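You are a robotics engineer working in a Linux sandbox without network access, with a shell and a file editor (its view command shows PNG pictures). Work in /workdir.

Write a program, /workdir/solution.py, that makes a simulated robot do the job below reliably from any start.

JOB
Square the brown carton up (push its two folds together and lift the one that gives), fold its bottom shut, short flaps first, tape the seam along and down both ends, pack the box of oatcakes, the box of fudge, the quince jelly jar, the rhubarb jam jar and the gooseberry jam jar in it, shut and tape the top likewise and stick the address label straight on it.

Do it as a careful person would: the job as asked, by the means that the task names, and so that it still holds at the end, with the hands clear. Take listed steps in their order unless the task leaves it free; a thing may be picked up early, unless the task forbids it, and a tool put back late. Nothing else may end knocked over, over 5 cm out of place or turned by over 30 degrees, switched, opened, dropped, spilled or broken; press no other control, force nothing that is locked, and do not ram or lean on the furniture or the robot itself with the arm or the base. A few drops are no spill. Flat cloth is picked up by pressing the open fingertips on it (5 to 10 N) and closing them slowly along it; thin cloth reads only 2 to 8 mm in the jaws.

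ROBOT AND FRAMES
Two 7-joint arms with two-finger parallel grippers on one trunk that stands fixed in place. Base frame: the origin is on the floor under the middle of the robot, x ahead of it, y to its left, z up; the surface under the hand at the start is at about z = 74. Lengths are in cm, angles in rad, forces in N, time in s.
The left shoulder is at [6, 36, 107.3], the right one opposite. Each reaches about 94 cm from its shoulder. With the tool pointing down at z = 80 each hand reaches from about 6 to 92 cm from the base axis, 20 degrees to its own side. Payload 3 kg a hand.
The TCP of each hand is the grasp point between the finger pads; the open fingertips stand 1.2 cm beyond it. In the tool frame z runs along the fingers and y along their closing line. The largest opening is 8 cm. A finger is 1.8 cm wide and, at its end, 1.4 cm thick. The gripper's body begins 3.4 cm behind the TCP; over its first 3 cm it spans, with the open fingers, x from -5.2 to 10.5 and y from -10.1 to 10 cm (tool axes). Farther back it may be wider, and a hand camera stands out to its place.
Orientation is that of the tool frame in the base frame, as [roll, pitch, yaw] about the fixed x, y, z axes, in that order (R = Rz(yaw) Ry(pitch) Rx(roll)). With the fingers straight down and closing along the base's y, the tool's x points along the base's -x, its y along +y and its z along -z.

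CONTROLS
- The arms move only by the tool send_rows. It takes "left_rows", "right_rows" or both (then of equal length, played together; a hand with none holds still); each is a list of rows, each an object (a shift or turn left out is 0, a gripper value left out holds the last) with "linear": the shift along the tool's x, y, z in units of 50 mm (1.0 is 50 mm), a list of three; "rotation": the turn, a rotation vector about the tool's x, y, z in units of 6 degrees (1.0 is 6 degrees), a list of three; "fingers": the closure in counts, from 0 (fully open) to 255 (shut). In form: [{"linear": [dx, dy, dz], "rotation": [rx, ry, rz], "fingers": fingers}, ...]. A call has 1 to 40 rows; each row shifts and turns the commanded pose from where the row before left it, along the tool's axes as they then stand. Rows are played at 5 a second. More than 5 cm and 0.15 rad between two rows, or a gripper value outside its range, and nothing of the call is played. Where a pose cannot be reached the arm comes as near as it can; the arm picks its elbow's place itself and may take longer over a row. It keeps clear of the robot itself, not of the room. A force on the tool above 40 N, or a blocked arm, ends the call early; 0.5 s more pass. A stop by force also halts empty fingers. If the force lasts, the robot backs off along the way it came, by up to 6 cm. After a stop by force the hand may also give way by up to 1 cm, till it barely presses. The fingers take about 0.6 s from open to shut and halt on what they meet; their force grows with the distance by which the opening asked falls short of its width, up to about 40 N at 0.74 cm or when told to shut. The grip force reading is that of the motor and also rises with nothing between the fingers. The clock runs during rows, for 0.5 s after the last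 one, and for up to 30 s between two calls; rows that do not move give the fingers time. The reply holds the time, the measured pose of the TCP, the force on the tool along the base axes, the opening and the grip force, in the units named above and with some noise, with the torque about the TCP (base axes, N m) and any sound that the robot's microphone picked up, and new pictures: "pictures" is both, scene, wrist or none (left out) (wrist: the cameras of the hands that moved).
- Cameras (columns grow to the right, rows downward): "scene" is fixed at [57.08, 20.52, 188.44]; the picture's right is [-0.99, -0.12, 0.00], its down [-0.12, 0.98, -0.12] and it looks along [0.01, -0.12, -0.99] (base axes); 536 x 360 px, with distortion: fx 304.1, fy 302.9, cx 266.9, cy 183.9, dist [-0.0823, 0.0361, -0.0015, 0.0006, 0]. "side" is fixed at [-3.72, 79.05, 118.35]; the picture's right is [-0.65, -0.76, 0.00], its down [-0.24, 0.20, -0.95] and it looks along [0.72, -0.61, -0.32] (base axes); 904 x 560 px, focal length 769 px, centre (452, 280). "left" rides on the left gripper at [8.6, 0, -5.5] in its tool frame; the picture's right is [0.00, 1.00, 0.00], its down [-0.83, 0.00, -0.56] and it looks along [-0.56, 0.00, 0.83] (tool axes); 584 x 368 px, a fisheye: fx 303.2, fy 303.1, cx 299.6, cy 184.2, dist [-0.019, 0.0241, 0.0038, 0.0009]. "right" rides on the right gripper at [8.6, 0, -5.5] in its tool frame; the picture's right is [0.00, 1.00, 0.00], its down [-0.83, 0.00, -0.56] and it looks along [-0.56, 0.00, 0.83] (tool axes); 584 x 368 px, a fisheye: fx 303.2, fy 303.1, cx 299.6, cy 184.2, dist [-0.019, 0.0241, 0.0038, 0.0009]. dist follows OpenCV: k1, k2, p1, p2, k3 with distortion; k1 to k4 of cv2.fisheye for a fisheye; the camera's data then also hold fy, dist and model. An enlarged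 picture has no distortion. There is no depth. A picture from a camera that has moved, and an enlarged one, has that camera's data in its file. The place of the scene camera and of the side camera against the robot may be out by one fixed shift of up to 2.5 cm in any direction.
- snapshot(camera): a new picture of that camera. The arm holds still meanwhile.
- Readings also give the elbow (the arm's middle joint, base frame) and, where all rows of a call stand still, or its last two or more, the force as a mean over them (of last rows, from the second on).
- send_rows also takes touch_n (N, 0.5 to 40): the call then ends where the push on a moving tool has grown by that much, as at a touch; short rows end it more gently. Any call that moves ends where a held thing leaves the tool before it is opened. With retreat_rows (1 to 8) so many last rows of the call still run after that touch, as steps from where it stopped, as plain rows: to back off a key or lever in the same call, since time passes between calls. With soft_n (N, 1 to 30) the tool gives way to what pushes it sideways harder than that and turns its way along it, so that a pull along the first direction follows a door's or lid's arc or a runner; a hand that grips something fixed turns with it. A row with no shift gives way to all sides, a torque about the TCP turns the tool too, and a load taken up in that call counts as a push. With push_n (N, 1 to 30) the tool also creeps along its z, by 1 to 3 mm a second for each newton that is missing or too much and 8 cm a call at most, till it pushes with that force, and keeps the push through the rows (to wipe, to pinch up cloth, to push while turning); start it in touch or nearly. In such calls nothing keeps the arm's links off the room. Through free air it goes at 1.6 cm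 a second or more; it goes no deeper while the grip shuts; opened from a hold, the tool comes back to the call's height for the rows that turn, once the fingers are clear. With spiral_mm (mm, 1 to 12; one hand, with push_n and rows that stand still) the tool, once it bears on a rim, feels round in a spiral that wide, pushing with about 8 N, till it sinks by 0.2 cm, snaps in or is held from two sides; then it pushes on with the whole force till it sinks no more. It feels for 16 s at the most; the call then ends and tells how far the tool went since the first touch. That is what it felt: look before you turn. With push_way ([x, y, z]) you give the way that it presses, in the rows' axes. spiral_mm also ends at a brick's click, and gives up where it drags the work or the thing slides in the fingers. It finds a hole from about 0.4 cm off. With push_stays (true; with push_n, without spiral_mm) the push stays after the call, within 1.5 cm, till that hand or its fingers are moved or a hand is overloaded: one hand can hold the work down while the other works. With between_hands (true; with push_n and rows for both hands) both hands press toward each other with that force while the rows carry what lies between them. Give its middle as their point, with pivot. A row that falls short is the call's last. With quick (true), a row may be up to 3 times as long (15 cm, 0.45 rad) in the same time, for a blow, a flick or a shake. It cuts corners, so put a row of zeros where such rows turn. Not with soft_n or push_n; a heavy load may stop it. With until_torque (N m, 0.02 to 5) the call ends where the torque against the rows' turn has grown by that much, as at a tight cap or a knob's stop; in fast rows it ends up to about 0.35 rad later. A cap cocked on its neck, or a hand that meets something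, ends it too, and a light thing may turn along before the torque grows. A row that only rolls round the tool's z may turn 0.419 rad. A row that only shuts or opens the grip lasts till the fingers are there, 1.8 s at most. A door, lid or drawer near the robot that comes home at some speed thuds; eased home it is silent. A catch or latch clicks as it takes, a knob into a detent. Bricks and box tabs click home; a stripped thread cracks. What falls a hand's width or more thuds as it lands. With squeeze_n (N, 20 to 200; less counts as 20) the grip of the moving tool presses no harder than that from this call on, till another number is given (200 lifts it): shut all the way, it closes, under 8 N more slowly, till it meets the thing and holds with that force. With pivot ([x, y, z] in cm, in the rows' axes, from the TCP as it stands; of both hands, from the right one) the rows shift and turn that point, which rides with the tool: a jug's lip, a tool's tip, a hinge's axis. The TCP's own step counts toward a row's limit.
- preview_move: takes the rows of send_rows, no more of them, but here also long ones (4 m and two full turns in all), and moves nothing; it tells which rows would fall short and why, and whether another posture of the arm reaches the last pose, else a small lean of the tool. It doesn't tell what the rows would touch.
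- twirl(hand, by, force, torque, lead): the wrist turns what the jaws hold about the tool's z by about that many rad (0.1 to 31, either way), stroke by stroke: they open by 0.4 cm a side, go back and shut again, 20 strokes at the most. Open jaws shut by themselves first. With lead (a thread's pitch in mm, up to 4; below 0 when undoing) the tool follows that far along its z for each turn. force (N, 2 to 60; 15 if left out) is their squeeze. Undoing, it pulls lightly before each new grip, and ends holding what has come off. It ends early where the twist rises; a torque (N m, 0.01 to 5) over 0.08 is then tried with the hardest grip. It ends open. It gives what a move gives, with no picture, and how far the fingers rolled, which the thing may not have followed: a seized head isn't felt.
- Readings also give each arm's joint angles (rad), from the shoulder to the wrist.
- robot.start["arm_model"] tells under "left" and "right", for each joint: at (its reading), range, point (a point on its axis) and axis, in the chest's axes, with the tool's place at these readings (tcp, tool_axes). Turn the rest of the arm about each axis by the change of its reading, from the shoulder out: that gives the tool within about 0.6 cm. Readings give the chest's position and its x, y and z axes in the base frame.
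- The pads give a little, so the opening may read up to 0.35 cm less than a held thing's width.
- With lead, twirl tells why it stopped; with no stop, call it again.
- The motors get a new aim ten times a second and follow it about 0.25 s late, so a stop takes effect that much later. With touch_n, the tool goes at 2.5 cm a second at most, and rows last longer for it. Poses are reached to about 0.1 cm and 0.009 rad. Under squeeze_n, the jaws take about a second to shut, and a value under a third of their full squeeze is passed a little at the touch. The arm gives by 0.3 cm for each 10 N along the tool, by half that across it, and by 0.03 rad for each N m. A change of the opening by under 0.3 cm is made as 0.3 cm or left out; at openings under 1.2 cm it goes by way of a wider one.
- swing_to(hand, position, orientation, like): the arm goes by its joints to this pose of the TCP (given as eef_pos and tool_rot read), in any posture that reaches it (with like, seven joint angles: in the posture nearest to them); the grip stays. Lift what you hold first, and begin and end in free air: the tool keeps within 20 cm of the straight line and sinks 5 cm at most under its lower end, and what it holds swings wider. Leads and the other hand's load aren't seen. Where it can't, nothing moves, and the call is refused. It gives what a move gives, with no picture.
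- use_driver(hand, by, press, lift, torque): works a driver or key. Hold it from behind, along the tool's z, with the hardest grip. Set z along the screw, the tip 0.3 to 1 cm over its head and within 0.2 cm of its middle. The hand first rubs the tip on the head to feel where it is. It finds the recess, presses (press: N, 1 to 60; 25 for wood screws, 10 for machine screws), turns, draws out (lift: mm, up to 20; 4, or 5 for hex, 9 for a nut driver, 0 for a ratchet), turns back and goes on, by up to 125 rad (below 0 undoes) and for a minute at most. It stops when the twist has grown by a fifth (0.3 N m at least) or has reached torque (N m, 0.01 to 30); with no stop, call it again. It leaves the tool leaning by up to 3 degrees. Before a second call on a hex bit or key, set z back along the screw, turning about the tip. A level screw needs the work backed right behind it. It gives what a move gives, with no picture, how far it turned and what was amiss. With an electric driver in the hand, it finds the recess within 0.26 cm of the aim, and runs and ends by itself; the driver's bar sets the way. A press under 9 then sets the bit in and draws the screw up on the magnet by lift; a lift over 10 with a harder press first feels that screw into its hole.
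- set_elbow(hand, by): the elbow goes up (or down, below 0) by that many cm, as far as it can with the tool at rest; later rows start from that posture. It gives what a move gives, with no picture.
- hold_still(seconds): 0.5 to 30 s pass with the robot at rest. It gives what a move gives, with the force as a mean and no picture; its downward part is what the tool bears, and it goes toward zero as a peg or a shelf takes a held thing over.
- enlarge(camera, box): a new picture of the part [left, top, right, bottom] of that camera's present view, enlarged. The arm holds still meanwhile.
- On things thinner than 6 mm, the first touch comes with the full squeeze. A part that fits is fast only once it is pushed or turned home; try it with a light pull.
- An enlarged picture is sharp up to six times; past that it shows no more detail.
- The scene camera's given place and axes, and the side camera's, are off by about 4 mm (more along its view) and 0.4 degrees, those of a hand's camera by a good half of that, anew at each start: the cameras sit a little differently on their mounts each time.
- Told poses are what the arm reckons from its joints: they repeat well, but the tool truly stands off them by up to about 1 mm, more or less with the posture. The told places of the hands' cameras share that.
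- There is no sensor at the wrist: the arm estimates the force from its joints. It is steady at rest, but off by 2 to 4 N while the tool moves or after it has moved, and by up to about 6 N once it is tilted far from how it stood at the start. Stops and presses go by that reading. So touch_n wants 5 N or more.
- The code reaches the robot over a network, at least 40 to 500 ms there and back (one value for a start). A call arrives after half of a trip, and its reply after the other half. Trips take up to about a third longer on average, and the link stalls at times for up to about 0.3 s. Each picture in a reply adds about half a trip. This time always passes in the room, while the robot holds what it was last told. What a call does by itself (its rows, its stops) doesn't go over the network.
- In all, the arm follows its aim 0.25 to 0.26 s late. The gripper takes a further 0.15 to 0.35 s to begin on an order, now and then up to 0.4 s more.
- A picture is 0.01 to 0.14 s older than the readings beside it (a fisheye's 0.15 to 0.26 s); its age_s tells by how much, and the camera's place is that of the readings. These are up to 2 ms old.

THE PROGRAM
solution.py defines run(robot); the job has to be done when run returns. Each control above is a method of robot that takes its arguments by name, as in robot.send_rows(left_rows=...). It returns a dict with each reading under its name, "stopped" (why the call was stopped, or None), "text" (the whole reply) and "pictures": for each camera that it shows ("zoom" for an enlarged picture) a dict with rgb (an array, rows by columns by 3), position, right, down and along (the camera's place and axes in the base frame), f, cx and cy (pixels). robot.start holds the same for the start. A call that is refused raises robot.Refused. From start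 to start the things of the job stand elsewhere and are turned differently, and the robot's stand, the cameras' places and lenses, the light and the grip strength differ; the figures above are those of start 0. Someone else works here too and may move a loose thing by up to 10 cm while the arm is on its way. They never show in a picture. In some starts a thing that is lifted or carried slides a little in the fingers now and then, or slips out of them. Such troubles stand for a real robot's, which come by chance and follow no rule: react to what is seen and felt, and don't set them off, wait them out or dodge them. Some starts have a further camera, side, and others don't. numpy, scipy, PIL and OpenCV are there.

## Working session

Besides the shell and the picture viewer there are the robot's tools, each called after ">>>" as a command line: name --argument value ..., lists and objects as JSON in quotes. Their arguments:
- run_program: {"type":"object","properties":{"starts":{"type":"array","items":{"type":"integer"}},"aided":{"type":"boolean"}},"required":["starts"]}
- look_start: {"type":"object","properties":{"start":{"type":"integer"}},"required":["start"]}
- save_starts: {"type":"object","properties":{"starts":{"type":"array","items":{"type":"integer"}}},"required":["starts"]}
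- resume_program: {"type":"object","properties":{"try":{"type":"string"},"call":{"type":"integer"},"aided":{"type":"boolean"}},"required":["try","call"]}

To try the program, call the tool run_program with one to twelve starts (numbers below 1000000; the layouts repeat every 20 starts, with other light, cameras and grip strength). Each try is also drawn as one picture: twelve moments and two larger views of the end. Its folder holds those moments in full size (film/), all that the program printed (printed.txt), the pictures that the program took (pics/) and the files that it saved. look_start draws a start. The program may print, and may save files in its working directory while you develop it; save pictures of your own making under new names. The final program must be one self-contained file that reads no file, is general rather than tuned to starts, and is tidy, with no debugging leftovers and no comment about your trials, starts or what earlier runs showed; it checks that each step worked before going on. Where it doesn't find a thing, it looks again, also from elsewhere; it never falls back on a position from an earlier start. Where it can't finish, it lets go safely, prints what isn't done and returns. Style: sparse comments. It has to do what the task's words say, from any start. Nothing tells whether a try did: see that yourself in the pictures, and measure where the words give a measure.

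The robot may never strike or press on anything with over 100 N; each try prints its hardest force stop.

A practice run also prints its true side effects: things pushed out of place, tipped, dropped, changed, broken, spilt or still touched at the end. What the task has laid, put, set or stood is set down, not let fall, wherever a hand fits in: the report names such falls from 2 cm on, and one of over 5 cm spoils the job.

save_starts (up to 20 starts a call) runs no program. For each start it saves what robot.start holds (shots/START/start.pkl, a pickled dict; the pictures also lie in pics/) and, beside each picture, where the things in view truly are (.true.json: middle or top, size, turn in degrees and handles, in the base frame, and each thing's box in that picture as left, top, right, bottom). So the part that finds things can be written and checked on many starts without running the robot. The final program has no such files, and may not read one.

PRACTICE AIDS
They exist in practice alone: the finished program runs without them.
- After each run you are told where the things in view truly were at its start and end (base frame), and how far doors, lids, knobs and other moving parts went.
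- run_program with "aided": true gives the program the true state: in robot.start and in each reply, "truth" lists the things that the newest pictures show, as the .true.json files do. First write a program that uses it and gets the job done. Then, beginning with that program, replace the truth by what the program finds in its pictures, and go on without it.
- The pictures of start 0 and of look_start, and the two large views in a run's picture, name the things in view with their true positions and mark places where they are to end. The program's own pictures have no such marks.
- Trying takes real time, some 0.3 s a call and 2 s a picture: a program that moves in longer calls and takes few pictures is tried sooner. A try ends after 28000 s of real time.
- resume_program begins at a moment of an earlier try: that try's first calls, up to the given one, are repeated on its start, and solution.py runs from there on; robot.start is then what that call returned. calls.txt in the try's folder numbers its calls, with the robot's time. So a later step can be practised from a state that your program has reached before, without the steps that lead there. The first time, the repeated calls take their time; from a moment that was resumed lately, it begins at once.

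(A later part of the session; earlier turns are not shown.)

```bash
cd /workdir; sed -n 1,420p src/job.py
```

```text
# Points of the hand, in the tool frame.
TIP = vec(0, 0, 1.2)
BLOCK = vec(-5.25, 0, -4.6)
FINGER = 0.9
HAND = join(block((-1.2, -5.5, -3.4), (1.2, 5.5, 1.2)), block((-5.3, -10.2, -12), (3.3, 10.2, -3.4)),
            block((3, -2.5, -10), (11.5, 2.5, -5)), drum(6, -28, -12))

# Height of the long flaps' hinges when the carton stands bottom up, and upright.
BOTTOM_UP, UPRIGHT = 90.7, 83.8

# The tape gun's grip and roller, about the middle of its roll on the table.
GUN_GRIP = vec(-7.7, -2.6, 4.25)
GUN_ROLLER = vec(10.45, -6.1, 2.9)
GUN_NOSE = drum(1.3, 0, 5.4, *GUN_ROLLER[:2])[0]


def rectangle(x0, x1, y0, y1):
    """Points along its sides."""
    return np.array([(x, y, 0) for x in np.linspace(x0, x1, int((x1 - x0) / 2) + 2)
                     for y in np.linspace(y0, y1, int((y1 - y0) / 2) + 2) if x in (x0, x1) or y in (y0, y1)])


class Job:
    def __init__(self, robot):
        self.arms = Arms(robot)
        self.cast, self.mount = {}, {h: np.zeros(3) for h in SIDE}
        self.edge = self.to_any = self.to_tall = self.to_roll = None
        self.centre, self.heading, self.corner, self.spot = np.zeros(3), 0.0, 2.0, None
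        self.items = the_items()
        self.gun = self.gun_home = self.gripped = self.hold = self.label = None
        self.put_back = {}

    # The carton's frame: x along the seam away from the robot, y to the left, z as in the base.

    @property
    def along(self):
        return way(self.heading)

    @property
    def left(self):
        return way(self.heading + 90)

    def at(self, x, y, z):
        return self.centre + self.along * x + self.left * y + Z * z

    def out(self, hand):
        return self.left * SIDE[hand]

    def ready(self, *hands, side=13.0, height=114.0, tilt=12.0):
        """Rise, and take up a fresh posture from which the camera sees the carton."""
        arms = self.arms
        low = [h for h in hands if arms.aim[h][0][2] < 105]
        if low:
            arms.move({h: [arms.shifted(h, Z * (106 - arms.aim[h][0][2]))] for h in low})
        for hand in hands:
            arms.swing(hand, (self.at(0, side * SIDE[hand], height), leaning(self.out(hand), tilt)))

    def aside(self, hand, side=24):
        self.arms.go(hand, (self.at(0, side * SIDE[hand], 112), leaning(self.out(hand), 20), None))

    def both(self, pose, values, **options):
        return self.arms.move({h: [pose(h, *np.atleast_1d(v)) for v in values] for h in SIDE}, **options)

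    def release(self, hand, opening):
        self.put_back.pop(hand, None)
        self.arms.grip(hand, opening)

    def lower_and_release(self, hand):
        arms = self.arms
        arms.go(hand, arms.shifted(hand, Z * (TABLE + 2 - arms.aim[hand][0][2])), step=1.0, touch_n=7)
        self.release(hand, arms.width(hand) + 2.5)

    def let_go(self):
        """Set down what the hands hold and take them up out of the way."""
        arms = self.arms
        for hand in ("right", "left"):
            with suppress(Trouble):
                if hand in self.put_back and arms.width(hand) > 0.12:
                    self.put_back[hand]()
            with suppress(Trouble):
                if hand in self.put_back and arms.width(hand) > 0.12:
                    self.lower_and_release(hand)
            self.put_back.pop(hand, None)
            with suppress(Trouble):
                position, axes = arms.aim[hand]
                if position[2] < 104:
                    back = position - axes[:, 2] * 5
                    arms.go(hand, (back, axes, None), (vec(*back[:2], max(back[2], 106)), axes, None), step=2.5)

    def persist(self, step, tries=3):
        """Each step starts by looking, so it can be tried again from whatever state it left."""
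        for _ in range(tries - 1):
            try:
                return step()
            except Trouble:
                self.let_go()
        return step()

    # Looking.

    def look(self, *hands, fingers=False):
        views = []
        for hand in hands:
            picture = dict(self.arms.robot.snapshot(camera=hand)["pictures"][hand])
            picture["position"] = vec(*picture["position"]) + self.arms.pose(hand)[1] @ self.mount[hand]
            if hand not in self.cast:
                self.cast[hand] = table_cast(picture)
            views.append(View(picture, self.cast[hand], fingers))
            position, axes = self.arms.pose("left" if hand == "right" else "right")
            views[-1].hide(HAND @ axes.T + position)
        return views

    def survey(self):
        arms = self.arms

        def lookout(hand, x, y):
            return vec(x, y * SIDE[hand], 118), leaning(-X, -15), OPEN
        arms.move({h: [arms.shifted(h, Z * 8 - X * 2, OPEN)] for h in SIDE})
        for hand in ("right", "left"):
            arms.swing(hand, lookout(hand, 42, 24))
        self.edge = table_edge(self.look(*SIDE))
        for x, y in ((19, 24), (14, 34), (25, 18)):
            arms.move({h: [lookout(h, self.edge + x, y)] for h in SIDE})
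            views = self.look(*SIDE)
            on_table = (MAP[..., 0] > self.edge) & (MAP[..., 0] < self.edge + 55)
            flat = find_flat(views, on_table)
            if flat is None:
                continue
            left = MAP[..., 1] > flat.values[1]
            gun, label = find_gun(views[1:], on_table & ~left), find_label(views[1:], on_table & ~left)
            items = [item.find(views[:1], on_table & left) for item in self.items]
            if gun and label and all(items):
                break
        else:
            raise Trouble("not all things were found")
        self.place_carton(flat.values)
        self.gun, self.label = gun.values, label.values
        for item, found in zip(self.items, items):
            item.pose = found.values[:3]
        taken, tall = occupied(views, self.edge, flat.shape(*flat.values))
        tall |= footprint(join(posed(block((-5.7, -6, 0), (8.5, 6, 0)), *self.label), *[posed(i.shape(2.4), *i.pose) for i in self.items]))
        self.to_any, self.to_tall = distances(taken | tall), distances(tall)
        self.to_roll = distances(tall | footprint(posed(drum(5.4, 0, 0), *self.gun)))

    def calibrate(self):
        """Two looks from opposite sides show how far each hand's camera sits off its told place."""
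        jar = min((i for i in self.items if not i.length), key=lambda i: i.pose[0])
        things = {"left": (jar.pose, 60, jar.find), "right": (self.gun, 175, find_gun)}
        seen = {h: [] for h in SIDE}
        for turn in (0, 180):
            for hand, (pose, heading, find) in things.items():
                self.arms.swing(hand, (vec(*pose[:2], 104), leaning(way(heading + turn))))
                seen[hand].append(find(self.look(hand), within(pose, 4)))
        for hand, (first, second) in seen.items():
            if first and second and np.linalg.norm((second.values - first.values)[:2]) < 1.8:
                self.mount[hand] = leaning(way(things[hand][1])).T @ vec(*(second.values - first.values)[:2] / 2, 0)

    def place_carton(self, values):
        self.centre, self.heading = vec(*values[:2], 0), values[2]

    def fit_carton(self, views, shape, forms, spreads, wide):
        shifts = np.arange(-12, 13, 3) if wide else [0]
        turns = range(-75, 91, 15) if wide else [0]
        guesses = [(self.centre[0] + dx, self.centre[1] + dy, self.heading + turn, *form)
                   for dx in shifts for dy in shifts for turn in turns for form in forms]
        return Fit(views, View.card, lambda x, y, heading, *form: posed(shape(*form), x, y, heading),
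                   guesses, (1, 1, 4, *spreads), (0, 10, 5, 2) if wide else (10, 5, 2),
                   vec(0, 0, 0, *[2 / s ** 1.3 for s in spreads]))

    def see(self, *states, hands=tuple(SIDE)):
        """Find the carton. A state is a shape, likely values of it and their spreads; the best one and its values are returned."""
        views = self.look(*hands)
        for wide in (False, True):
            fits = [self.fit_carton(views, *state, wide) for state in states]
            best = max(fits, key=lambda fit: fit.merit)
            if best.bare < 0.02 and best.around < 0.45:
                self.place_carton(best.values)
                return fits.index(best), best.values[3:]
        raise Trouble("the carton is not as it should be")

    def lying(self):
        return lying_shape, [[self.corner]], [4]

    def standing(self, level, *forms):
        """A form gives the angles of the upper flaps: short and long, or far, left, near and right."""
        def shape(corner, *flaps):
            return carton_shape(corner, flaps, STRAIGHT if level == BOTTOM_UP else CLOSED) + Z * (level - 4.8)
        return shape, [(self.corner, *np.resize(form, 4)) for form in forms], [4, 12, 8, 12, 8]

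    def see_flaps(self, level, *forms, hands=tuple(SIDE)):
        self.corner, *flaps = self.see(self.standing(level, *forms), hands=hands)[1]
        return flaps

    # Squaring up.

    def room_to_square(self):
        """The nearest pose of the flat carton that leaves room for both hands beside its folds."""
        carton = rectangle(-11.8, 11.8, -17, 17)
        parts = [(self.to_any, np.r_[carton, rectangle(-4, 4, -19.5, 19.5)]),
                 (self.to_tall, np.r_[rectangle(-12, 12, 17, 25), rectangle(-2.5, 2.5, 17, 32)]),
                 (self.to_roll, np.r_[rectangle(-10.4, 10.4, -22, -17), rectangle(-2.5, 2.5, -30, -17)])]
        shifts = np.array([(x, y, 0) for x in range(-20, 9) for y in range(-15, 16)], float)
        spots = self.centre + shifts
        plans = []
        for heading in [*range(-30, 6, 5), min(max(self.heading, -30), 5)]:
            turn = heading - self.heading
            room = [lookup(layer, spots[:, None] + posed(points, 0, 0, heading)).min(1) for layer, points in parts]
            room += [lookup(self.to_any, self.centre + shifts[:, None] * t + posed(carton, 0, 0, self.heading + turn * t)).min(1) + 1.5
                     for t in (0.3, 0.65)]
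            room.append(spots[:, 0] + posed(rectangle(-4.8, 4.8, -3, 17), 0, 0, heading)[:, 0].min() - self.edge - 1)
            reach = np.maximum(np.abs(spots[:, 0] - 7 * sin(heading) - 50) - 12, 0)
            merit = np.minimum(np.min(room, 0), 2.4) - 0.2 * reach - 0.02 * np.linalg.norm(shifts, axis=1) - 0.01 * abs(heading + 5)
            plans.append((merit.max(), *spots[merit.argmax(), :2], heading))
        return vec(*max(plans)[1:])

    def slide_flat(self, target):
        start = vec(*self.centre[:2], self.heading)

        def press(hand, share, height):
            pose = start + (target - start) * share
            out = way(pose[2] + 90 * SIDE[hand])
            return placed(vec(*pose[:2], TABLE + 1.1 - 0.13 * SIDE[hand] + height) + out * 7, leaning(out), TIP, OPEN)
        self.both(press, [(0, 12), (0, 1)])
        self.both(press, [(0, -0.25)], step=0.5)
        self.both(press, [(t, -0.25) for t in np.linspace(0, 1, 7)], step=0.8, turn=0.05)
        self.both(press, [(1, 1), (1, 12)])
        self.place_carton(target)

    def push_folds(self):
        """The left fold is held while the right one is pushed towards it and lifted, and then bent over to stay."""
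        arms = self.arms
        base = self.centre + self.left * 7 * cos(self.corner)

        def finger(hand, y, z, tilt):
            return placed(base + self.left * y + Z * (TABLE + z), leaning(self.out(hand), tilt), TIP - X * FINGER, 4.9)

        def push(hand, angle, clear=0, rise=0):
            if hand == "left":
                return finger(hand, 10 + clear - np.interp(angle, [8, 30, 70], [0.7, 0.5, 0.2]),
                              np.interp(angle, [15, 60], [0.3, 0.9]) + rise, np.interp(angle, [15, 60], [7, 28]))
            radius = 14 - np.interp(angle, [8, 30, 71, 85, 90, 120], [0.7, 0.5, 0.5, 0.9, 0.8, 0.1])
            return finger(hand, -10 - radius * cos(angle) - clear, np.interp(angle, [90, 120], [0.38, 0.58]) + radius * sin(angle) + rise, 7)
        start = max(self.corner, 2)
        self.both(push, [(start, 2, 14), (start, 2, 1.5)])
        self.both(push, [(start, 2, 0), (start, 0, 0)], step=0.4)
        self.both(push, np.linspace(start, 85, 13)[1:], step=0.6)
        arms.go("left", push("left", 85, 1.2, 0.2), finger("left", 12, 12, 25), finger("left", 25, 22, 15), step=2)
        arms.go("right", *[push("right", a) for a in (94, 102, 110, 120, 130, 135)], step=0.7)
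        arms.go("right", *[push("right", a, 0, 0.2) for a in (125, 110, 100)], push("right", 100, 0, 8), step=1.0)
        self.corner = 83
        self.centre = base - self.left * 7 * cos(self.corner)

    def square_up(self):
        for _ in range(6):
            flat = self.corner < 20
            self.ready(*SIDE, **(dict(side=11, height=108, tilt=-5) if flat else {}))
            self.corner, = self.see((lying_shape, [[self.corner], [2], [45], [83]], [4]))[1]
            if self.corner > 72:
                return
            target = self.room_to_square()
            if self.corner < 12 and np.abs((target - (*self.centre[:2], self.heading)) * (1, 1, 0.3)).max() > 1.2:
                self.slide_flat(target)
            else:
                self.push_folds()
        raise Trouble("the carton does not open")

    def work_spot(self):
        spots = np.array([(x, y, 0) for x in np.arange(self.edge + 11.5, self.edge + 25, 0.5) for y in range(-10, 20)])
        parts = [(self.to_any, rectangle(-11, 15, -9, 9)), (self.to_roll, rectangle(-10, 9, -18.5, 18.5))]
        room = [lookup(layer, spots[:, None] + points).min(1) for layer, points in parts]
        room.append(np.hypot(spots[:, 0] - 33.3, spots[:, 1] + 14) - 23.5)
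        return spots[np.argmax(-np.exp(-np.array(room) / 1.5).sum(0) - 0.002 * np.abs(spots[:, 0] - 55))]

    def pinch_flap(self):
        if not 0.15 < self.arms.grip("right", SHUT) < 0.6:
            self.arms.grip("right", 4.2)
            raise Trouble("the flap was missed")
        self.put_back["right"] = lambda: self.lower_and_release("right")

    def tip_up(self):
        """Lift the lying carton by a bottom flap and stand it on its top flaps."""
        arms = self.arms
        grip = vec(-9.3, -7 * cos(self.corner), 7 * sin(self.corner) + 0.17)

        def hold(middle, heading, pitch, back=0, opening=None):
            turn = rot(Z, heading) @ rot(Y, pitch)
            return middle + turn @ (grip - X * back), turn @ frame(X, -Y), opening
        middle, heading, spot = self.at(0, 0, TABLE + 0.35 + 7 * sin(self.corner)), self.heading, self.spot
        self.aside("left", 30)
        arms.swing("right", hold(middle + Z * 18, heading, 35, 5))
        arms.go("right", hold(middle + Z * 8, heading, 0, 5.5, 4.2), hold(middle, heading, 0, 5.5, 4.2))
        arms.go("right", hold(middle, heading, 0, 0, 4.2), step=1.5)
        self.pinch_flap()
        high = middle + Z * 8
        arms.go("right", hold(high, heading, 0), step=2)
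        arms.go("right", *[hold(high + (spot + Z * 89.5 - high) * t, heading, 90 * t) for t in np.linspace(0, 1, 13)[1:]],
                *[hold(spot + Z * 89.5, h, 90) for h in np.linspace(heading, -90, 9)[1:]], hold(spot + Z * 87, -90, 90), step=2)
        arms.go("right", hold(spot + Z * 85.85, -90, 90), step=0.5)
        self.release("right", 4.2)
        arms.go("right", arms.shifted("right", Z * 8))
        self.centre, self.heading = spot, 0.0

    def carry_to_spot(self, level):
        """Move the standing carton by its right long flap. True if that was needed."""
        arms = self.arms
        if np.linalg.norm(self.centre - self.spot) < 2.5 and abs(self.heading) < 7:
            return False
        grip = vec(-7 * cos(self.corner), -7 * sin(self.corner) - 0.17, level + 4.8)

        def hold(share, height, opening=None):
            heading = self.heading * (1 - share)
            middle = self.centre + (self.spot - self.centre) * share
            return middle + rot(Z, heading) @ grip + Z * height, leaning(-way(heading)), opening
        self.aside("left", 30)
        arms.swing("right", hold(0, 14))
        arms.go("right", hold(0, 5, 4.2))
        arms.go("right", hold(0, 0, 4.2), step=1.5)
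        self.pinch_flap()
        arms.go("right", *[hold(share, 2) for share in np.linspace(0, 1, 9)], step=1.5)
        arms.go("right", hold(1, 0), step=0.5)
        self.release("right", 4.2)
        arms.go("right", hold(1, 8))
        self.centre, self.heading = self.spot, 0.0
        return True

    def stand_bottom_up(self):
        self.spot = self.work_spot()
        for _ in range(4):
            self.ready(*SIDE)
            stands, (self.corner, *_) = self.see(self.lying(), self.standing(BOTTOM_UP, (0, 0)))
            if not stands:
                self.tip_up()
            elif not self.carry_to_spot(BOTTOM_UP):
                return
        raise Trouble("the carton does not stay on end")

    # Flaps. An angle is 0 when the flap stands in line with its wall and 90 when it is shut.

    @staticmethod
    def flap_axes(out, angle):
        """Directions from the hinge to the free edge, and out of the flap's outer face."""
        return Z * cos(angle) - out * sin(angle), out * cos(angle) + Z * sin(angle)

    def edge_press(self, hinge, out, angle, tilt, depth, axes=None, opening=4.2):
        """The rubber ends of the fingers bear on the free edge, which keeps the light carton from sliding."""
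        up, face = self.flap_axes(out, angle)
        axes = leaning(out, tilt) if axes is None else axes
        half = FINGER if opening else 1.4
        lateral = out * cos(tilt) - Z * sin(tilt)
        if angle + tilt <= 90:
            return placed(hinge + up * (7 - depth) + face * 0.35 - lateral * 0.17, axes, TIP, opening)
        return placed(hinge + up * (7.17 - depth - half) + face * 0.35 - lateral * half, axes, TIP, opening)

    def face_push(self, hinge, out, angle, tilt):
        up, face = self.flap_axes(out, angle)
        return placed(hinge + up * 5.6 + face * (0.35 + FINGER * abs(cos(angle + tilt))), leaning(out, tilt), TIP, 4.2)

    def crease_short_flap(self, level, end, start):
        """Bend it well past shut, so that it springs back only halfway."""
        arms = self.arms
        axes = leaning(self.left)

        def press(angle, depth):
            return self.edge_press(self.at(10 * end, 2, level - 0.35), self.along * end, angle, 0, depth, axes, SHUT)
        angles = [start] + [a for a in (4, 8, 14, 20, 28, 36, 45, 55, 65, 78, 90, 98, 106) if a > start]
        arms.go("left", press(start, -4), press(start, -1))
        arms.go("left", *[press(a, np.interp(a, [20, 60], [0.35, 0.1])) for a in angles], step=0.6)
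        arms.go("left", *[press(a, 0) for a in (95, 80, 65, 50, 35)], (self.at(5 * end, 2, level + 12), axes, None), step=1.5)

    def fold_long_flaps(self, level, start):
        """The left hand keeps the short flaps down until the right flap lies on them; the right hand keeps that one down."""
        arms = self.arms
        axes = leaning(self.left)

        def fold(hand, angles):
            hinge, out = self.at(-4 * SIDE[hand], 7 * SIDE[hand], level), self.out(hand)
            if abs(start[hand]) > 20:
                return [self.face_push(hinge, out, a, np.interp(a, [-60, 20], [35, 45])) for a in angles]
            return [self.edge_press(hinge, out, a, np.interp(a, [0, 37], [23, 45]), 0.45) for a in angles]

        def begin(hand, last):
            out = self.out(hand)
            if abs(start[hand]) > 20:
                first = fold(hand, [min(max(start[hand] - 15, -85), last)])[0]
                arms.go(hand, (first[0] + out * 4 + Z * 10, *first[1:]), (first[0] + out * 3.5, *first[1:]))
                arms.go(hand, *fold(hand, np.linspace(min(max(start[hand] - 15, -85), last), last, 14)), step=1.0)
            else:
                angles = np.linspace(start[hand] * (abs(start[hand]) > 7), last, 9)
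                first = fold(hand, angles)[0]
                arms.go(hand, (first[0] + Z * 5, *first[1:]), (first[0] + Z * 1.4, *first[1:]))
                arms.go(hand, *fold(hand, angles), step=0.6)

        def pin(x, y, height, heading, tilt=45):
            return self.pin(self.at(x, y, level + 0.35 + height), heading, tilt, 4.2)

        if max(start.values()) < 25:
            arms.go("left", (self.at(0, 3.7, level + 12), axes, OPEN), (self.at(0, 3.7, level + 7), axes, OPEN))
            arms.go("left", (self.at(0, 3.7, level + 1.1), axes, OPEN), step=1.5)
            begin("right", 41)
            arms.go("left", (self.at(0, 3.9, level + 5), axes, OPEN), (self.at(0, 4.2, level + 9.5), axes, OPEN),
                    (self.at(0, 10, level + 13), axes, 4.2), step=2)
        else:
            begin("right", 41)
        arms.go("right", *fold("right", [48, 55, 65, 75, 85]), pin(4, -1.7, -0.5, -90), step=0.8)
        begin("left", 52)
        arms.go("left", *fold("left", [65, 75, 82]), pin(-4, 2.3, 0.6, 90), pin(-4, 2.3, 0.6, 90, 20), step=0.8)
        self.hold_seam(level)
        arms.go("right", pin(4, -3, 2, -90), pin(4, -12, 12, -90), step=2)

    def hold_seam(self, level):
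        """The left hand on the seam's near end, one finger on each long flap."""
        def pin(height):
            return self.pin(self.at(-4.8, 0.5, level + 0.35 + height), 130, 15, 4.2)
        self.arms.go("left", pin(0.6), pin(-0.3), step=0.4, turn=0.09)
        self.arms.go("left", pin(-0.7), step=0.2)

    def pin(self, point, heading, tilt, opening):
        """The lower edges of the slanted fingertips at `point`."""
        return placed(point, leaning(way(self.heading + heading), tilt), TIP + X * FINGER, opening)
```

```bash
cd /workdir; sed -n 420,810p src/job.py
```

```text
    def shut(self, level):
        """Ends with the left hand holding the flaps down."""
        open_ = -72 if level == UPRIGHT else 0
        forms = [(0, open_), (55, open_), (55, open_, 55, 45), (55, 45), (90, 90)]
        for _ in range(3):
            self.ready(*SIDE)
            far, left, near, right = self.see_flaps(level, *forms)
            self.aside("right")
            if max(left, right) > 25 or min(far, near) > 35:
                break
            for end, angle in ((-1, near), (1, far)):
                if angle <= 35:
                    self.crease_short_flap(level, end, angle * (abs(angle) > 8))
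        else:
            raise Trouble("the short flaps do not stay bent")
        if min(left, right) > 82:
            self.arms.go("left", *[self.pin(self.at(-4.8, 0.5, level + z), 130, 15, 4.2) for z in (12, 2)])
            self.hold_seam(level)
        else:
            self.fold_long_flaps(level, {"left": left, "right": right})
        self.check_shut(level)

    def check_shut(self, level):
        self.ready("right", side=20, height=110)
        if min(self.see_flaps(level, (90, 90), (55, 45), (55, 45, 55, 90), hands=["right"])[1::2]) < 75:
            raise Trouble("the flaps sprang open")

    # Tape.

    @staticmethod
    def gun_grip(pose, height=0.0, opening=None):
        return posed(GUN_GRIP, *pose, TABLE + height), leaning(-way(pose[2])), opening

    def gun_axes(self, lean):
        """Nose down, the handle leaning towards the robot."""
        return rot(self.left, -lean) @ np.column_stack([-Z, self.along, -self.left])

    def holding(self, roller, axes, hold=None):
        """The hand's pose for a pose of the gun; the hold is the hand's pose on the gun."""
        point, hand = hold or self.hold
        return placed(roller, axes @ hand, hand.T @ (GUN_ROLLER - point))

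    def gun_arc(self, pose, first, last):
        """The hand's way from the lying gun to the hanging one. A weak grip lets it sag, so its nose starts on the table."""
        flat = rot(Z, pose[2])
        turn, twist = rotvec(self.gun_axes(10) @ flat.T), rotvec(last[1] @ first[1].T)
        poses = []
        for share in np.linspace(0, 1, 17):
            axes, part = turned(turn * share) @ flat, min(share * 3, 1)
            height = np.interp(share, [0.5, 1], [0.2, 4]) - ((GUN_NOSE - GUN_ROLLER) @ axes[2]).min()
            roller = posed(GUN_ROLLER * (1, 1, 0) + vec(-6.5, 6, 0) * share, *pose, TABLE + height)
            poses.append(self.holding(roller, axes, (first[0] + (last[0] - first[0]) * part, turned(twist * part) @ first[1])))
        return poses

    def see_hold(self):
        """Compare the handle in the fingers with how it sat when it was gripped. False if it has slid too far to work with."""
        end, pivot = handle_in_grip(self.look("right", fingers=True)[0], *self.arms.pose("right"))
        hand = leaning(-X, pivot - self.gripped[1])
        slide = leaning(-X) @ self.gripped[0] - hand @ end
        self.hold = GUN_GRIP + slide * (np.linalg.norm(slide) > 0.7), hand
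        return -16 < pivot - self.gripped[1] < 5 and np.linalg.norm(slide) < 1.3

    def take_gun(self):
        arms = self.arms
        for _ in range(4):
            arms.swing("right", self.gun_grip(self.gun + (3, 0, 0), 28))
            found = find_gun(self.look("right"), within(self.gun, 20))
            if not found:
                continue
            self.gun = found.values
            if self.gun_home is None:
                self.gun_home = self.gun
            arms.go("right", self.gun_grip(self.gun, 5, 4.8))
            if not arms.go("right", self.gun_grip(self.gun, 0, 4.8), step=1.0, touch_n=10) and 1.8 < arms.grip("right", SHUT) < 2.6:
                self.gripped = handle_in_grip(self.look("right", fingers=True)[0], *arms.pose("right"))
                self.hold = GUN_GRIP, leaning(-X, -6)
                self.put_back["right"] = self.return_gun
                arms.go("right", *self.gun_arc(self.gun, (GUN_GRIP, leaning(-X)), self.hold))
                return
            arms.grip("right", 4.8)
            arms.go("right", arms.shifted("right", Z * 26, OPEN))
        raise Trouble("the tape gun could not be taken")

    def return_gun(self):
        arms = self.arms
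        self.see_hold()
        arc = self.gun_arc(self.gun_home, (self.hold[0], leaning(-X)), self.hold)[::-1]
        above = vec(*arc[0][0][:2], max(arms.aim["right"][0][2], arc[0][0][2]))
        arms.go("right", (above, *arc[0][1:]), *arc[:-1])
        arms.go("right", (arc[-1][0] - Z * 0.6, *arc[-1][1:]), step=0.4, touch_n=6)
        self.release("right", 4.8)
        arms.go("right", arms.shifted("right", Z * 26, OPEN))
        self.gun = self.gun_home

    def tape(self, level):
        arms = self.arms

        def gun(x, z, lean, y=0):
            return self.holding(self.at(x, y, level + 0.35 + z), self.gun_axes(lean))

        def steady(height):
            return self.pin(self.at(4, 5.5, level + 0.35 + height), 90, 45, OPEN)

        def withdraw():
            roller = arms.aim["right"][0] + arms.aim["right"][1] @ self.hold[1].T @ (GUN_ROLLER - self.hold[0])
            x = (roller - self.centre) @ self.along
            clear = self.along * 2 * np.sign(x) * (abs(x) > 10)
            arms.go("right", arms.shifted("right", clear), arms.shifted("right", clear + Z * (level + 4 - roller[2])), step=2)
            arms.go("right", gun(max(x, -4), 4, 20, -8), gun(8, 4, 10, -16))
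            self.put_back["right"] = self.return_gun
            self.return_gun()

        def unroll(stations, inward, give):
            """The tape rips off the roll where the roller presses enough; until it does, press further."""
            nonlocal due, gaps
            for x, z, lean in stations:
                due += 1
                first = give
                while True:
                    arms.go("right", gun(*(vec(x + shift, z) + inward * give), lean), step=0.6)
                    if arms.heard["rip"] >= due:
                        break
                    if give > 1.4:
                        due, gaps, give = due - 1, gaps + 1, first - 0.25
                        break
                    give += 0.3
                if give != first:
                    give += 0.25
            return give
        arms.heard.clear()
        due = gaps = shift = 0
        arms.go("right", gun(10, 3, 10, -16))
        arms.swing("right", gun(11, 3, 10, -12))
        if not self.see_hold():
            raise Trouble("the tape gun slid in the fingers")
        self.put_back["right"] = withdraw
        arms.go("right", gun(12.8, 3, 10, -2), gun(12.8, 1, 10), gun(12.8, -4.4, 10))
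        shift = 0.6 - unroll([(11.5, z, 10) for z in (-4.4, -3, -1)], vec(-1, 0), -0.9)
        if not arms.heard["rip"]:
            raise Trouble("the tape did not stick")
        arms.go("right", gun(10.9 + shift, 0, 10), gun(10.7 + shift, 0.6, 10), step=0.5)
        give = unroll([(x, 0.8, 10) for x in (8.75, 6.25, 3.75)], vec(0, -1), 0)
        arms.go("left", arms.shifted("left", Z * 4), self.pin(self.at(-5, 12, level + 8), 90, 15, OPEN),
                self.pin(self.at(0, 20, level + 10), 90, 45, OPEN))
        give = unroll([(1.25, 0.8, 11), (-1.25, 0.8, 14), (-3.75, 0.8, 19), (-6.25, 0.8, 27), (-8.75, 0.8, 37)], vec(0, -1), give)
        arms.go("left", steady(4), steady(1))
        arms.go("left", steady(-0.8), step=0.4)
        shift = 0
        arms.go("right", gun(-10.5, 0.8 - give, 50), gun(-12.4, 0.6, 58), gun(-12.6, -1.2, 60), step=0.5)
        wall = unroll([(-11.5, z, 60) for z in (-1.2, -3, -4.5)], vec(1, 0), -0.3) - 11.6
        for lean in (52, 46, 42, 38, 34, 30):
            arms.go("right", gun(wall, -4.5, lean), step=0.5)
            if arms.heard["snap"]:
                break
        arms.go("right", gun(-14, -4.5, lean), gun(-14, 4, 30), step=2)
        arms.go("left", steady(5), (steady(14)[0] + self.left * 12, *steady(0)[1:]))
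        withdraw()
        print("tape", due, gaps, arms.heard)

    def taped(self, level):
        self.ready(*SIDE)
        return min(self.see_flaps(level, (90, 90), (55, 45))[1::2]) > 82

    def seal(self, level):
        self.shut(level)
        self.take_gun()
        self.tape(level)
        if not self.taped(level):
            raise Trouble("the tape does not cover the seam and both ends")

    # Turning over.

    def lay_down(self):
        """Squeeze the carton between the hands' bodies and turn its opening towards the robot."""
        def squeeze(hand, pitch, gap, height):
            point = self.at(0, 0, height) + rot(self.left, pitch + 45) @ (Z * 1.5 - self.along * 3)
            axes = rot(self.left, pitch) @ leaning(self.out(hand), 25)
            return placed(point + self.out(hand) * (7.35 + gap), axes, BLOCK, SHUT)
        self.both(squeeze, [(-20, 5, 104), (-45, 3, 96), (-45, 2, 85.9)])
        self.both(squeeze, [(-45, -0.9, 85.9)], step=0.5)
        self.both(squeeze, [(-45, -0.9, 91.5)], step=1.5)
        self.both(squeeze, [(p, -0.9, 91.5) for p in np.linspace(-45, 45, 13)[1:]])
        self.both(squeeze, [(45, -0.9, 85.5)], step=1.5)
        self.both(squeeze, [(45, -0.9, 84.25), (45, 0.5, 84.25)], step=0.5)
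        self.both(squeeze, [(45, 3, 84.25), (45, 4, 96), (10, 6, 108)])

    def stand_upright(self):
        arms, centre = self.arms, self.spot

        def hold(middle, pitch, back=0, opening=None):
            turn = rot(self.left, pitch)
            return middle + turn @ (-self.along * (10.2 + back) - self.left * 7.17), turn @ frame(self.along, Z), opening
        middle = self.at(0, 0, 84.35)
        self.aside("left", 30)
        arms.swing("right", hold(middle + Z * 20, 20, 5))
        arms.go("right", hold(middle + Z * 10, 0, 5, 4.2), hold(middle, 0, 5, 4.2))
        arms.go("right", hold(middle, 0, 0, 4.2), step=1.5)
        self.pinch_flap()
        arms.go("right", hold(middle + Z * 5, 0), step=1.5)
        arms.go("right", *[hold(middle + Z * 5, p) for p in np.linspace(0, 90, 13)[1:]], hold(centre + Z * 81, 90), step=2)
        arms.go("right", hold(centre + Z * 78.9, 90), step=0.5)
        self.release("right", 4.2)
        arms.go("right", arms.shifted("right", Z * 8))
        self.centre, self.corner = centre, 180 - self.corner

    def turn_over(self):
        on_end = lambda: carton_shape(90, CLOSED, STRAIGHT) @ rot(Y, 90).T + Z * 84.35, [[]], []
        for _ in range(5):
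            self.ready(*SIDE)
            state, values = self.see(self.standing(BOTTOM_UP, (90, 90)), on_end, self.standing(UPRIGHT, (0, 0)))
            if state == 0:
                self.lay_down()
            elif state == 1:
                self.stand_upright()
            else:
                self.corner = values[0]
                if not self.carry_to_spot(UPRIGHT):
                    return
        raise Trouble("the carton does not stay upright")

    # Packing.

    def splay(self):
        """Bend both long flaps out at once, so that their forces cancel."""
        def push(hand, angle, clear=0, rise=0):
            up, face = self.flap_axes(self.out(hand), angle)
            point = self.at(0, 7 * SIDE[hand], UPRIGHT + rise) + up * 5.2 - face * (clear + FINGER * abs(cos(angle + 15)))
            return placed(point, leaning(self.out(hand), 15), TIP, SHUT)
        self.both(push, [(0, 1.2, 6), (0, 1.2, 0)])
        self.both(push, range(0, -136, -15), step=1.0)
        self.both(push, [(-110, 0, 0), (-85, 0, 0), (-60, 0, 0), (-50, 0, 6)], step=2)

    def pick(self, item, final, pitch, offset):
        """Take an item by its top, turned as little as may be from its final heading."""
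        arms = self.arms

        def inside():
            return (np.abs((vec(*item.pose[:2], 0) - self.centre) @ rot(Z, self.heading)) < (10, 7, 1)).all()

        def hand(height, opening=None):
            middle = final if inside() else min(max(final, 80), 170) if item.length else min(max(final, 40), 200)
            towards = middle + wrap(item.pose[2] - middle, 180) if item.length else middle
            tip = max(74.4 + item.height + height, (79.5 + 0.035 * abs(pitch)) * inside())
            return placed(vec(*item.pose[:2], tip) + way(towards) * offset, leaning(way(towards), pitch), TIP, opening)
        for shift, reach in (((0, 0), 15), ((0, -14), 30), ((-6, 8), 30), ((8, 0), 30)):
            above = hand(22)
            arms.swing("left", (above[0] + (*shift, 0), above[1]))
            arms.grip("left", OPEN, squeeze_n=200)
            found = item.find(self.look("left", fingers=True), within(item.pose, reach))
            if not found:
                continue
            item.pose = found.values[:3]
            arms.go("left", hand(18), hand(5))
            found = item.find(self.look("left", fingers=True), within(item.pose, 3))
            if found:
                item.pose = found.values[:3]
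                arms.go("left", hand(1.5, 6.2), step=2)
                low = hand(-min(item.height - 4.35, 1.45))
                if not arms.go("left", low, step=1.0, touch_n=8) and 3.6 < arms.grip("left", SHUT, squeeze_n=20) < 4.9:
                    self.put_back["left"] = lambda: self.set_down(low)
                    return
                arms.grip("left", 6.2)
            arms.go("left", hand(20))
        raise Trouble(f"the {item.name} could not be taken")

    def set_down(self, pose):
        arms = self.arms
        arms.go("left", arms.shifted("left", Z * (99 - arms.aim["left"][0][2])), *[(pose[0] + Z * z, *pose[1:]) for z in (19, 1)], step=3)
        arms.go("left", (pose[0] - Z * 0.5, *pose[1:]), step=0.5, touch_n=6)
        self.release("left", 6.2)

    def put_in(self, item, x, y, heading, pitch=0.0, offset=0.0):
        """The camera ends up towards `heading` of the carton's frame."""
        arms = self.arms

        def hand(y, z, opening=None):
            towards = way(self.heading + heading)
            inward = np.interp(z, [85, 87], [0, max(abs(x) + (item.length or 0) / 2 - 8.6, 0)])
            return placed(self.at(x, y, z) + towards * (offset + inward), leaning(towards, pitch), TIP, opening)
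        self.pick(item, self.heading + heading, pitch, offset)
        arms.go("left", arms.shifted("left", Z * 19), step=3)
        self.see_flaps(UPRIGHT, (0, -72), hands=["right"])
        arms.go("left", hand(y, 97.5), step=3)
        item.pose = vec(*self.at(x, y, 0)[:2], self.heading)
        arms.go("left", hand(y, 87), step=2.5)
        floor = 79.5 + 0.035 * abs(pitch)
        if arms.go("left", hand(y, 85), hand(y, floor), step=1.0, touch_n=12) and arms.aim["left"][0][2] > floor + 2:
            raise Trouble(f"something is in the way of the {item.name}")
        self.release("left", 4.6)
        arms.go("left", hand(y, 82), step=1.5)
        if item.length:
            arms.go("left", hand(2.8, 82))
            arms.grip("left", 1.3, squeeze_n=200)
            arms.go("left", hand(2.9, 79.5), step=1.0)
            arms.go("left", *[hand(min(2.9, 4.25 - w / 2), 79.5, w) for w in np.linspace(1.7, 5.7, 11)], step=0.5)
            arms.go("left", hand(1.6, 79.5, 4), hand(1.6, 82), step=1.5)
        arms.go("left", hand(y, 101, OPEN), squeeze_n=200)
        if not item.find(self.look("left", fingers=True), within(self.at(x, y, 0), 5)):
            print("PUT? not seen", item.name)

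    def pack(self):
        for _ in range(3):
            self.ready(*SIDE)
            if max(self.see_flaps(UPRIGHT, (0, 0), (0, -72))[1::2]) < -50:
                break
            self.splay()
        else:
            raise Trouble("the long flaps do not stay open")
        self.aside("right", 27)
        slots = [(-4.7, -2.0, 0, 0, 1.3), (5.2, -2.0, 180, 0, 1.8), (5.6, 1.8, 180, 17), (0, 1.8, 180, -15), (-5.6, 1.8, 0, 17)]
        for item, slot in zip(self.items, slots):
            if not item.packed:
                self.persist(lambda: self.put_in(item, *slot))
                item.packed = True

    # The label. It bends at two lines, a third of its length apart.

    @staticmethod
    def pinch(point, along, pitch, opening=None):
        """Fingers slanting down along `along`, one above the other, their tips at `point`."""
        left = np.cross(Z, along)
        return placed(point, rot(left, pitch - 90) @ leaning(-left), TIP, opening)

    def take_label(self):
        arms = self.arms
        arms.swing("right", (vec(*self.label[:2], 104), leaning(way(self.label[2] - 90))))
        found = find_label(self.look("right"), within(self.label, 15))
        if not found:
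            raise Trouble("the label was not found")
        self.label = found.values
        place, along = vec(*self.label[:2], LABEL_HEIGHT), way(self.label[2])

        def hand(x, z, opening=None, pitch=57):
            return self.pinch(place + along * x + Z * z, along, pitch, opening)
        arms.swing("right", hand(0, 22, pitch=85))
        arms.go("right", hand(-6, 5, 3.6), hand(-6, -0.3, 3.6))
        arms.go("right", hand(-3.4, -0.3, 3.6), step=0.7)
        arms.go("right", *[hand(-3.4 + 0.2 * t, -0.3 + 2.5 * t, 3.6 * (1 - t)) for t in np.linspace(0, 1, 9)[1:]])
        arms.grip("right", SHUT)
        arms.go("right", hand(-3, 6), hand(0, 14, pitch=70), step=1.2)
        arms.go("right", hand(2, 22, pitch=85))

    def stick_label(self):
        arms = self.arms
        top = UPRIGHT + 0.35

        def hand(angle, pitch, back=0, opening=None):
            bend = self.at(5.7 - 7.65 * cos(angle), -3, top + 7.65 * sin(angle))
            return self.pinch(bend + (Z * sin(pitch) - self.along * cos(pitch)) * (2.3 + back), self.along, pitch, opening)
        high = hand(68, 57)
        arms.swing("right", (high[0] + Z * 12, hand(68, 70)[1]))
        arms.go("right", (high[0] + Z * 2, *high[1:]))
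        arms.go("right", *[hand(a, np.interp(a, [5, 68], [48, 57])) for a in np.linspace(68, 5, 10)], step=0.6)
        arms.go("right", hand(-4, 48), step=0.3, touch_n=7)
        arms.go("right", *[arms.shifted("right", 0, 1.2)] * 3)
        arms.go("right", arms.shifted("right", -self.along * 2.5 + Z * 0.3), step=0.4)
        arms.go("right", arms.shifted("right", Z * 8 - self.along * 3))
        axes = leaning(-self.left)
        arms.swing("right", (self.at(0, -3, 106), axes))
        arms.go("right", placed(self.at(0, -3, top + 3), axes, TIP, SHUT))
        for opening in (SHUT, 3.6, 7.6):
            for y in (-3, -5.4, -0.6):
                arms.go("right", *[placed(self.at(0, y, top + z), axes, TIP, opening) for z in (3, 3, 1, 0.3, -0.35, -0.35, 1, 3)], step=1.5)
        arms.go("right", arms.shifted("right", Z * 15))

    def label_carton(self):
        self.take_label()
        self.look("right", fingers=True)
        self.stick_label()
        self.ready(*SIDE)
        self.see_flaps(UPRIGHT, (90, 90))

    def steps(self):
        return [("finding the things", self.survey), ("checking the cameras", self.calibrate),
                ("squaring the carton up", self.square_up), ("standing it bottom up", self.stand_bottom_up),
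                ("shutting and taping the bottom", lambda: self.seal(BOTTOM_UP)), ("turning it over", self.turn_over),
                ("packing", self.pack), ("shutting and taping the top", lambda: self.seal(UPRIGHT)),
                ("sticking the label on", self.label_carton)]


def run(robot):
    job = Job(robot)
    steps = job.steps()
    for done, (_, step) in enumerate(steps):
        try:
            job.persist(step, 4)
        except Trouble as trouble:
            job.let_go()
            print(f"Stopped because {trouble}. Not done: {', '.join(name for name, _ in steps[done:])}.")
            return
```

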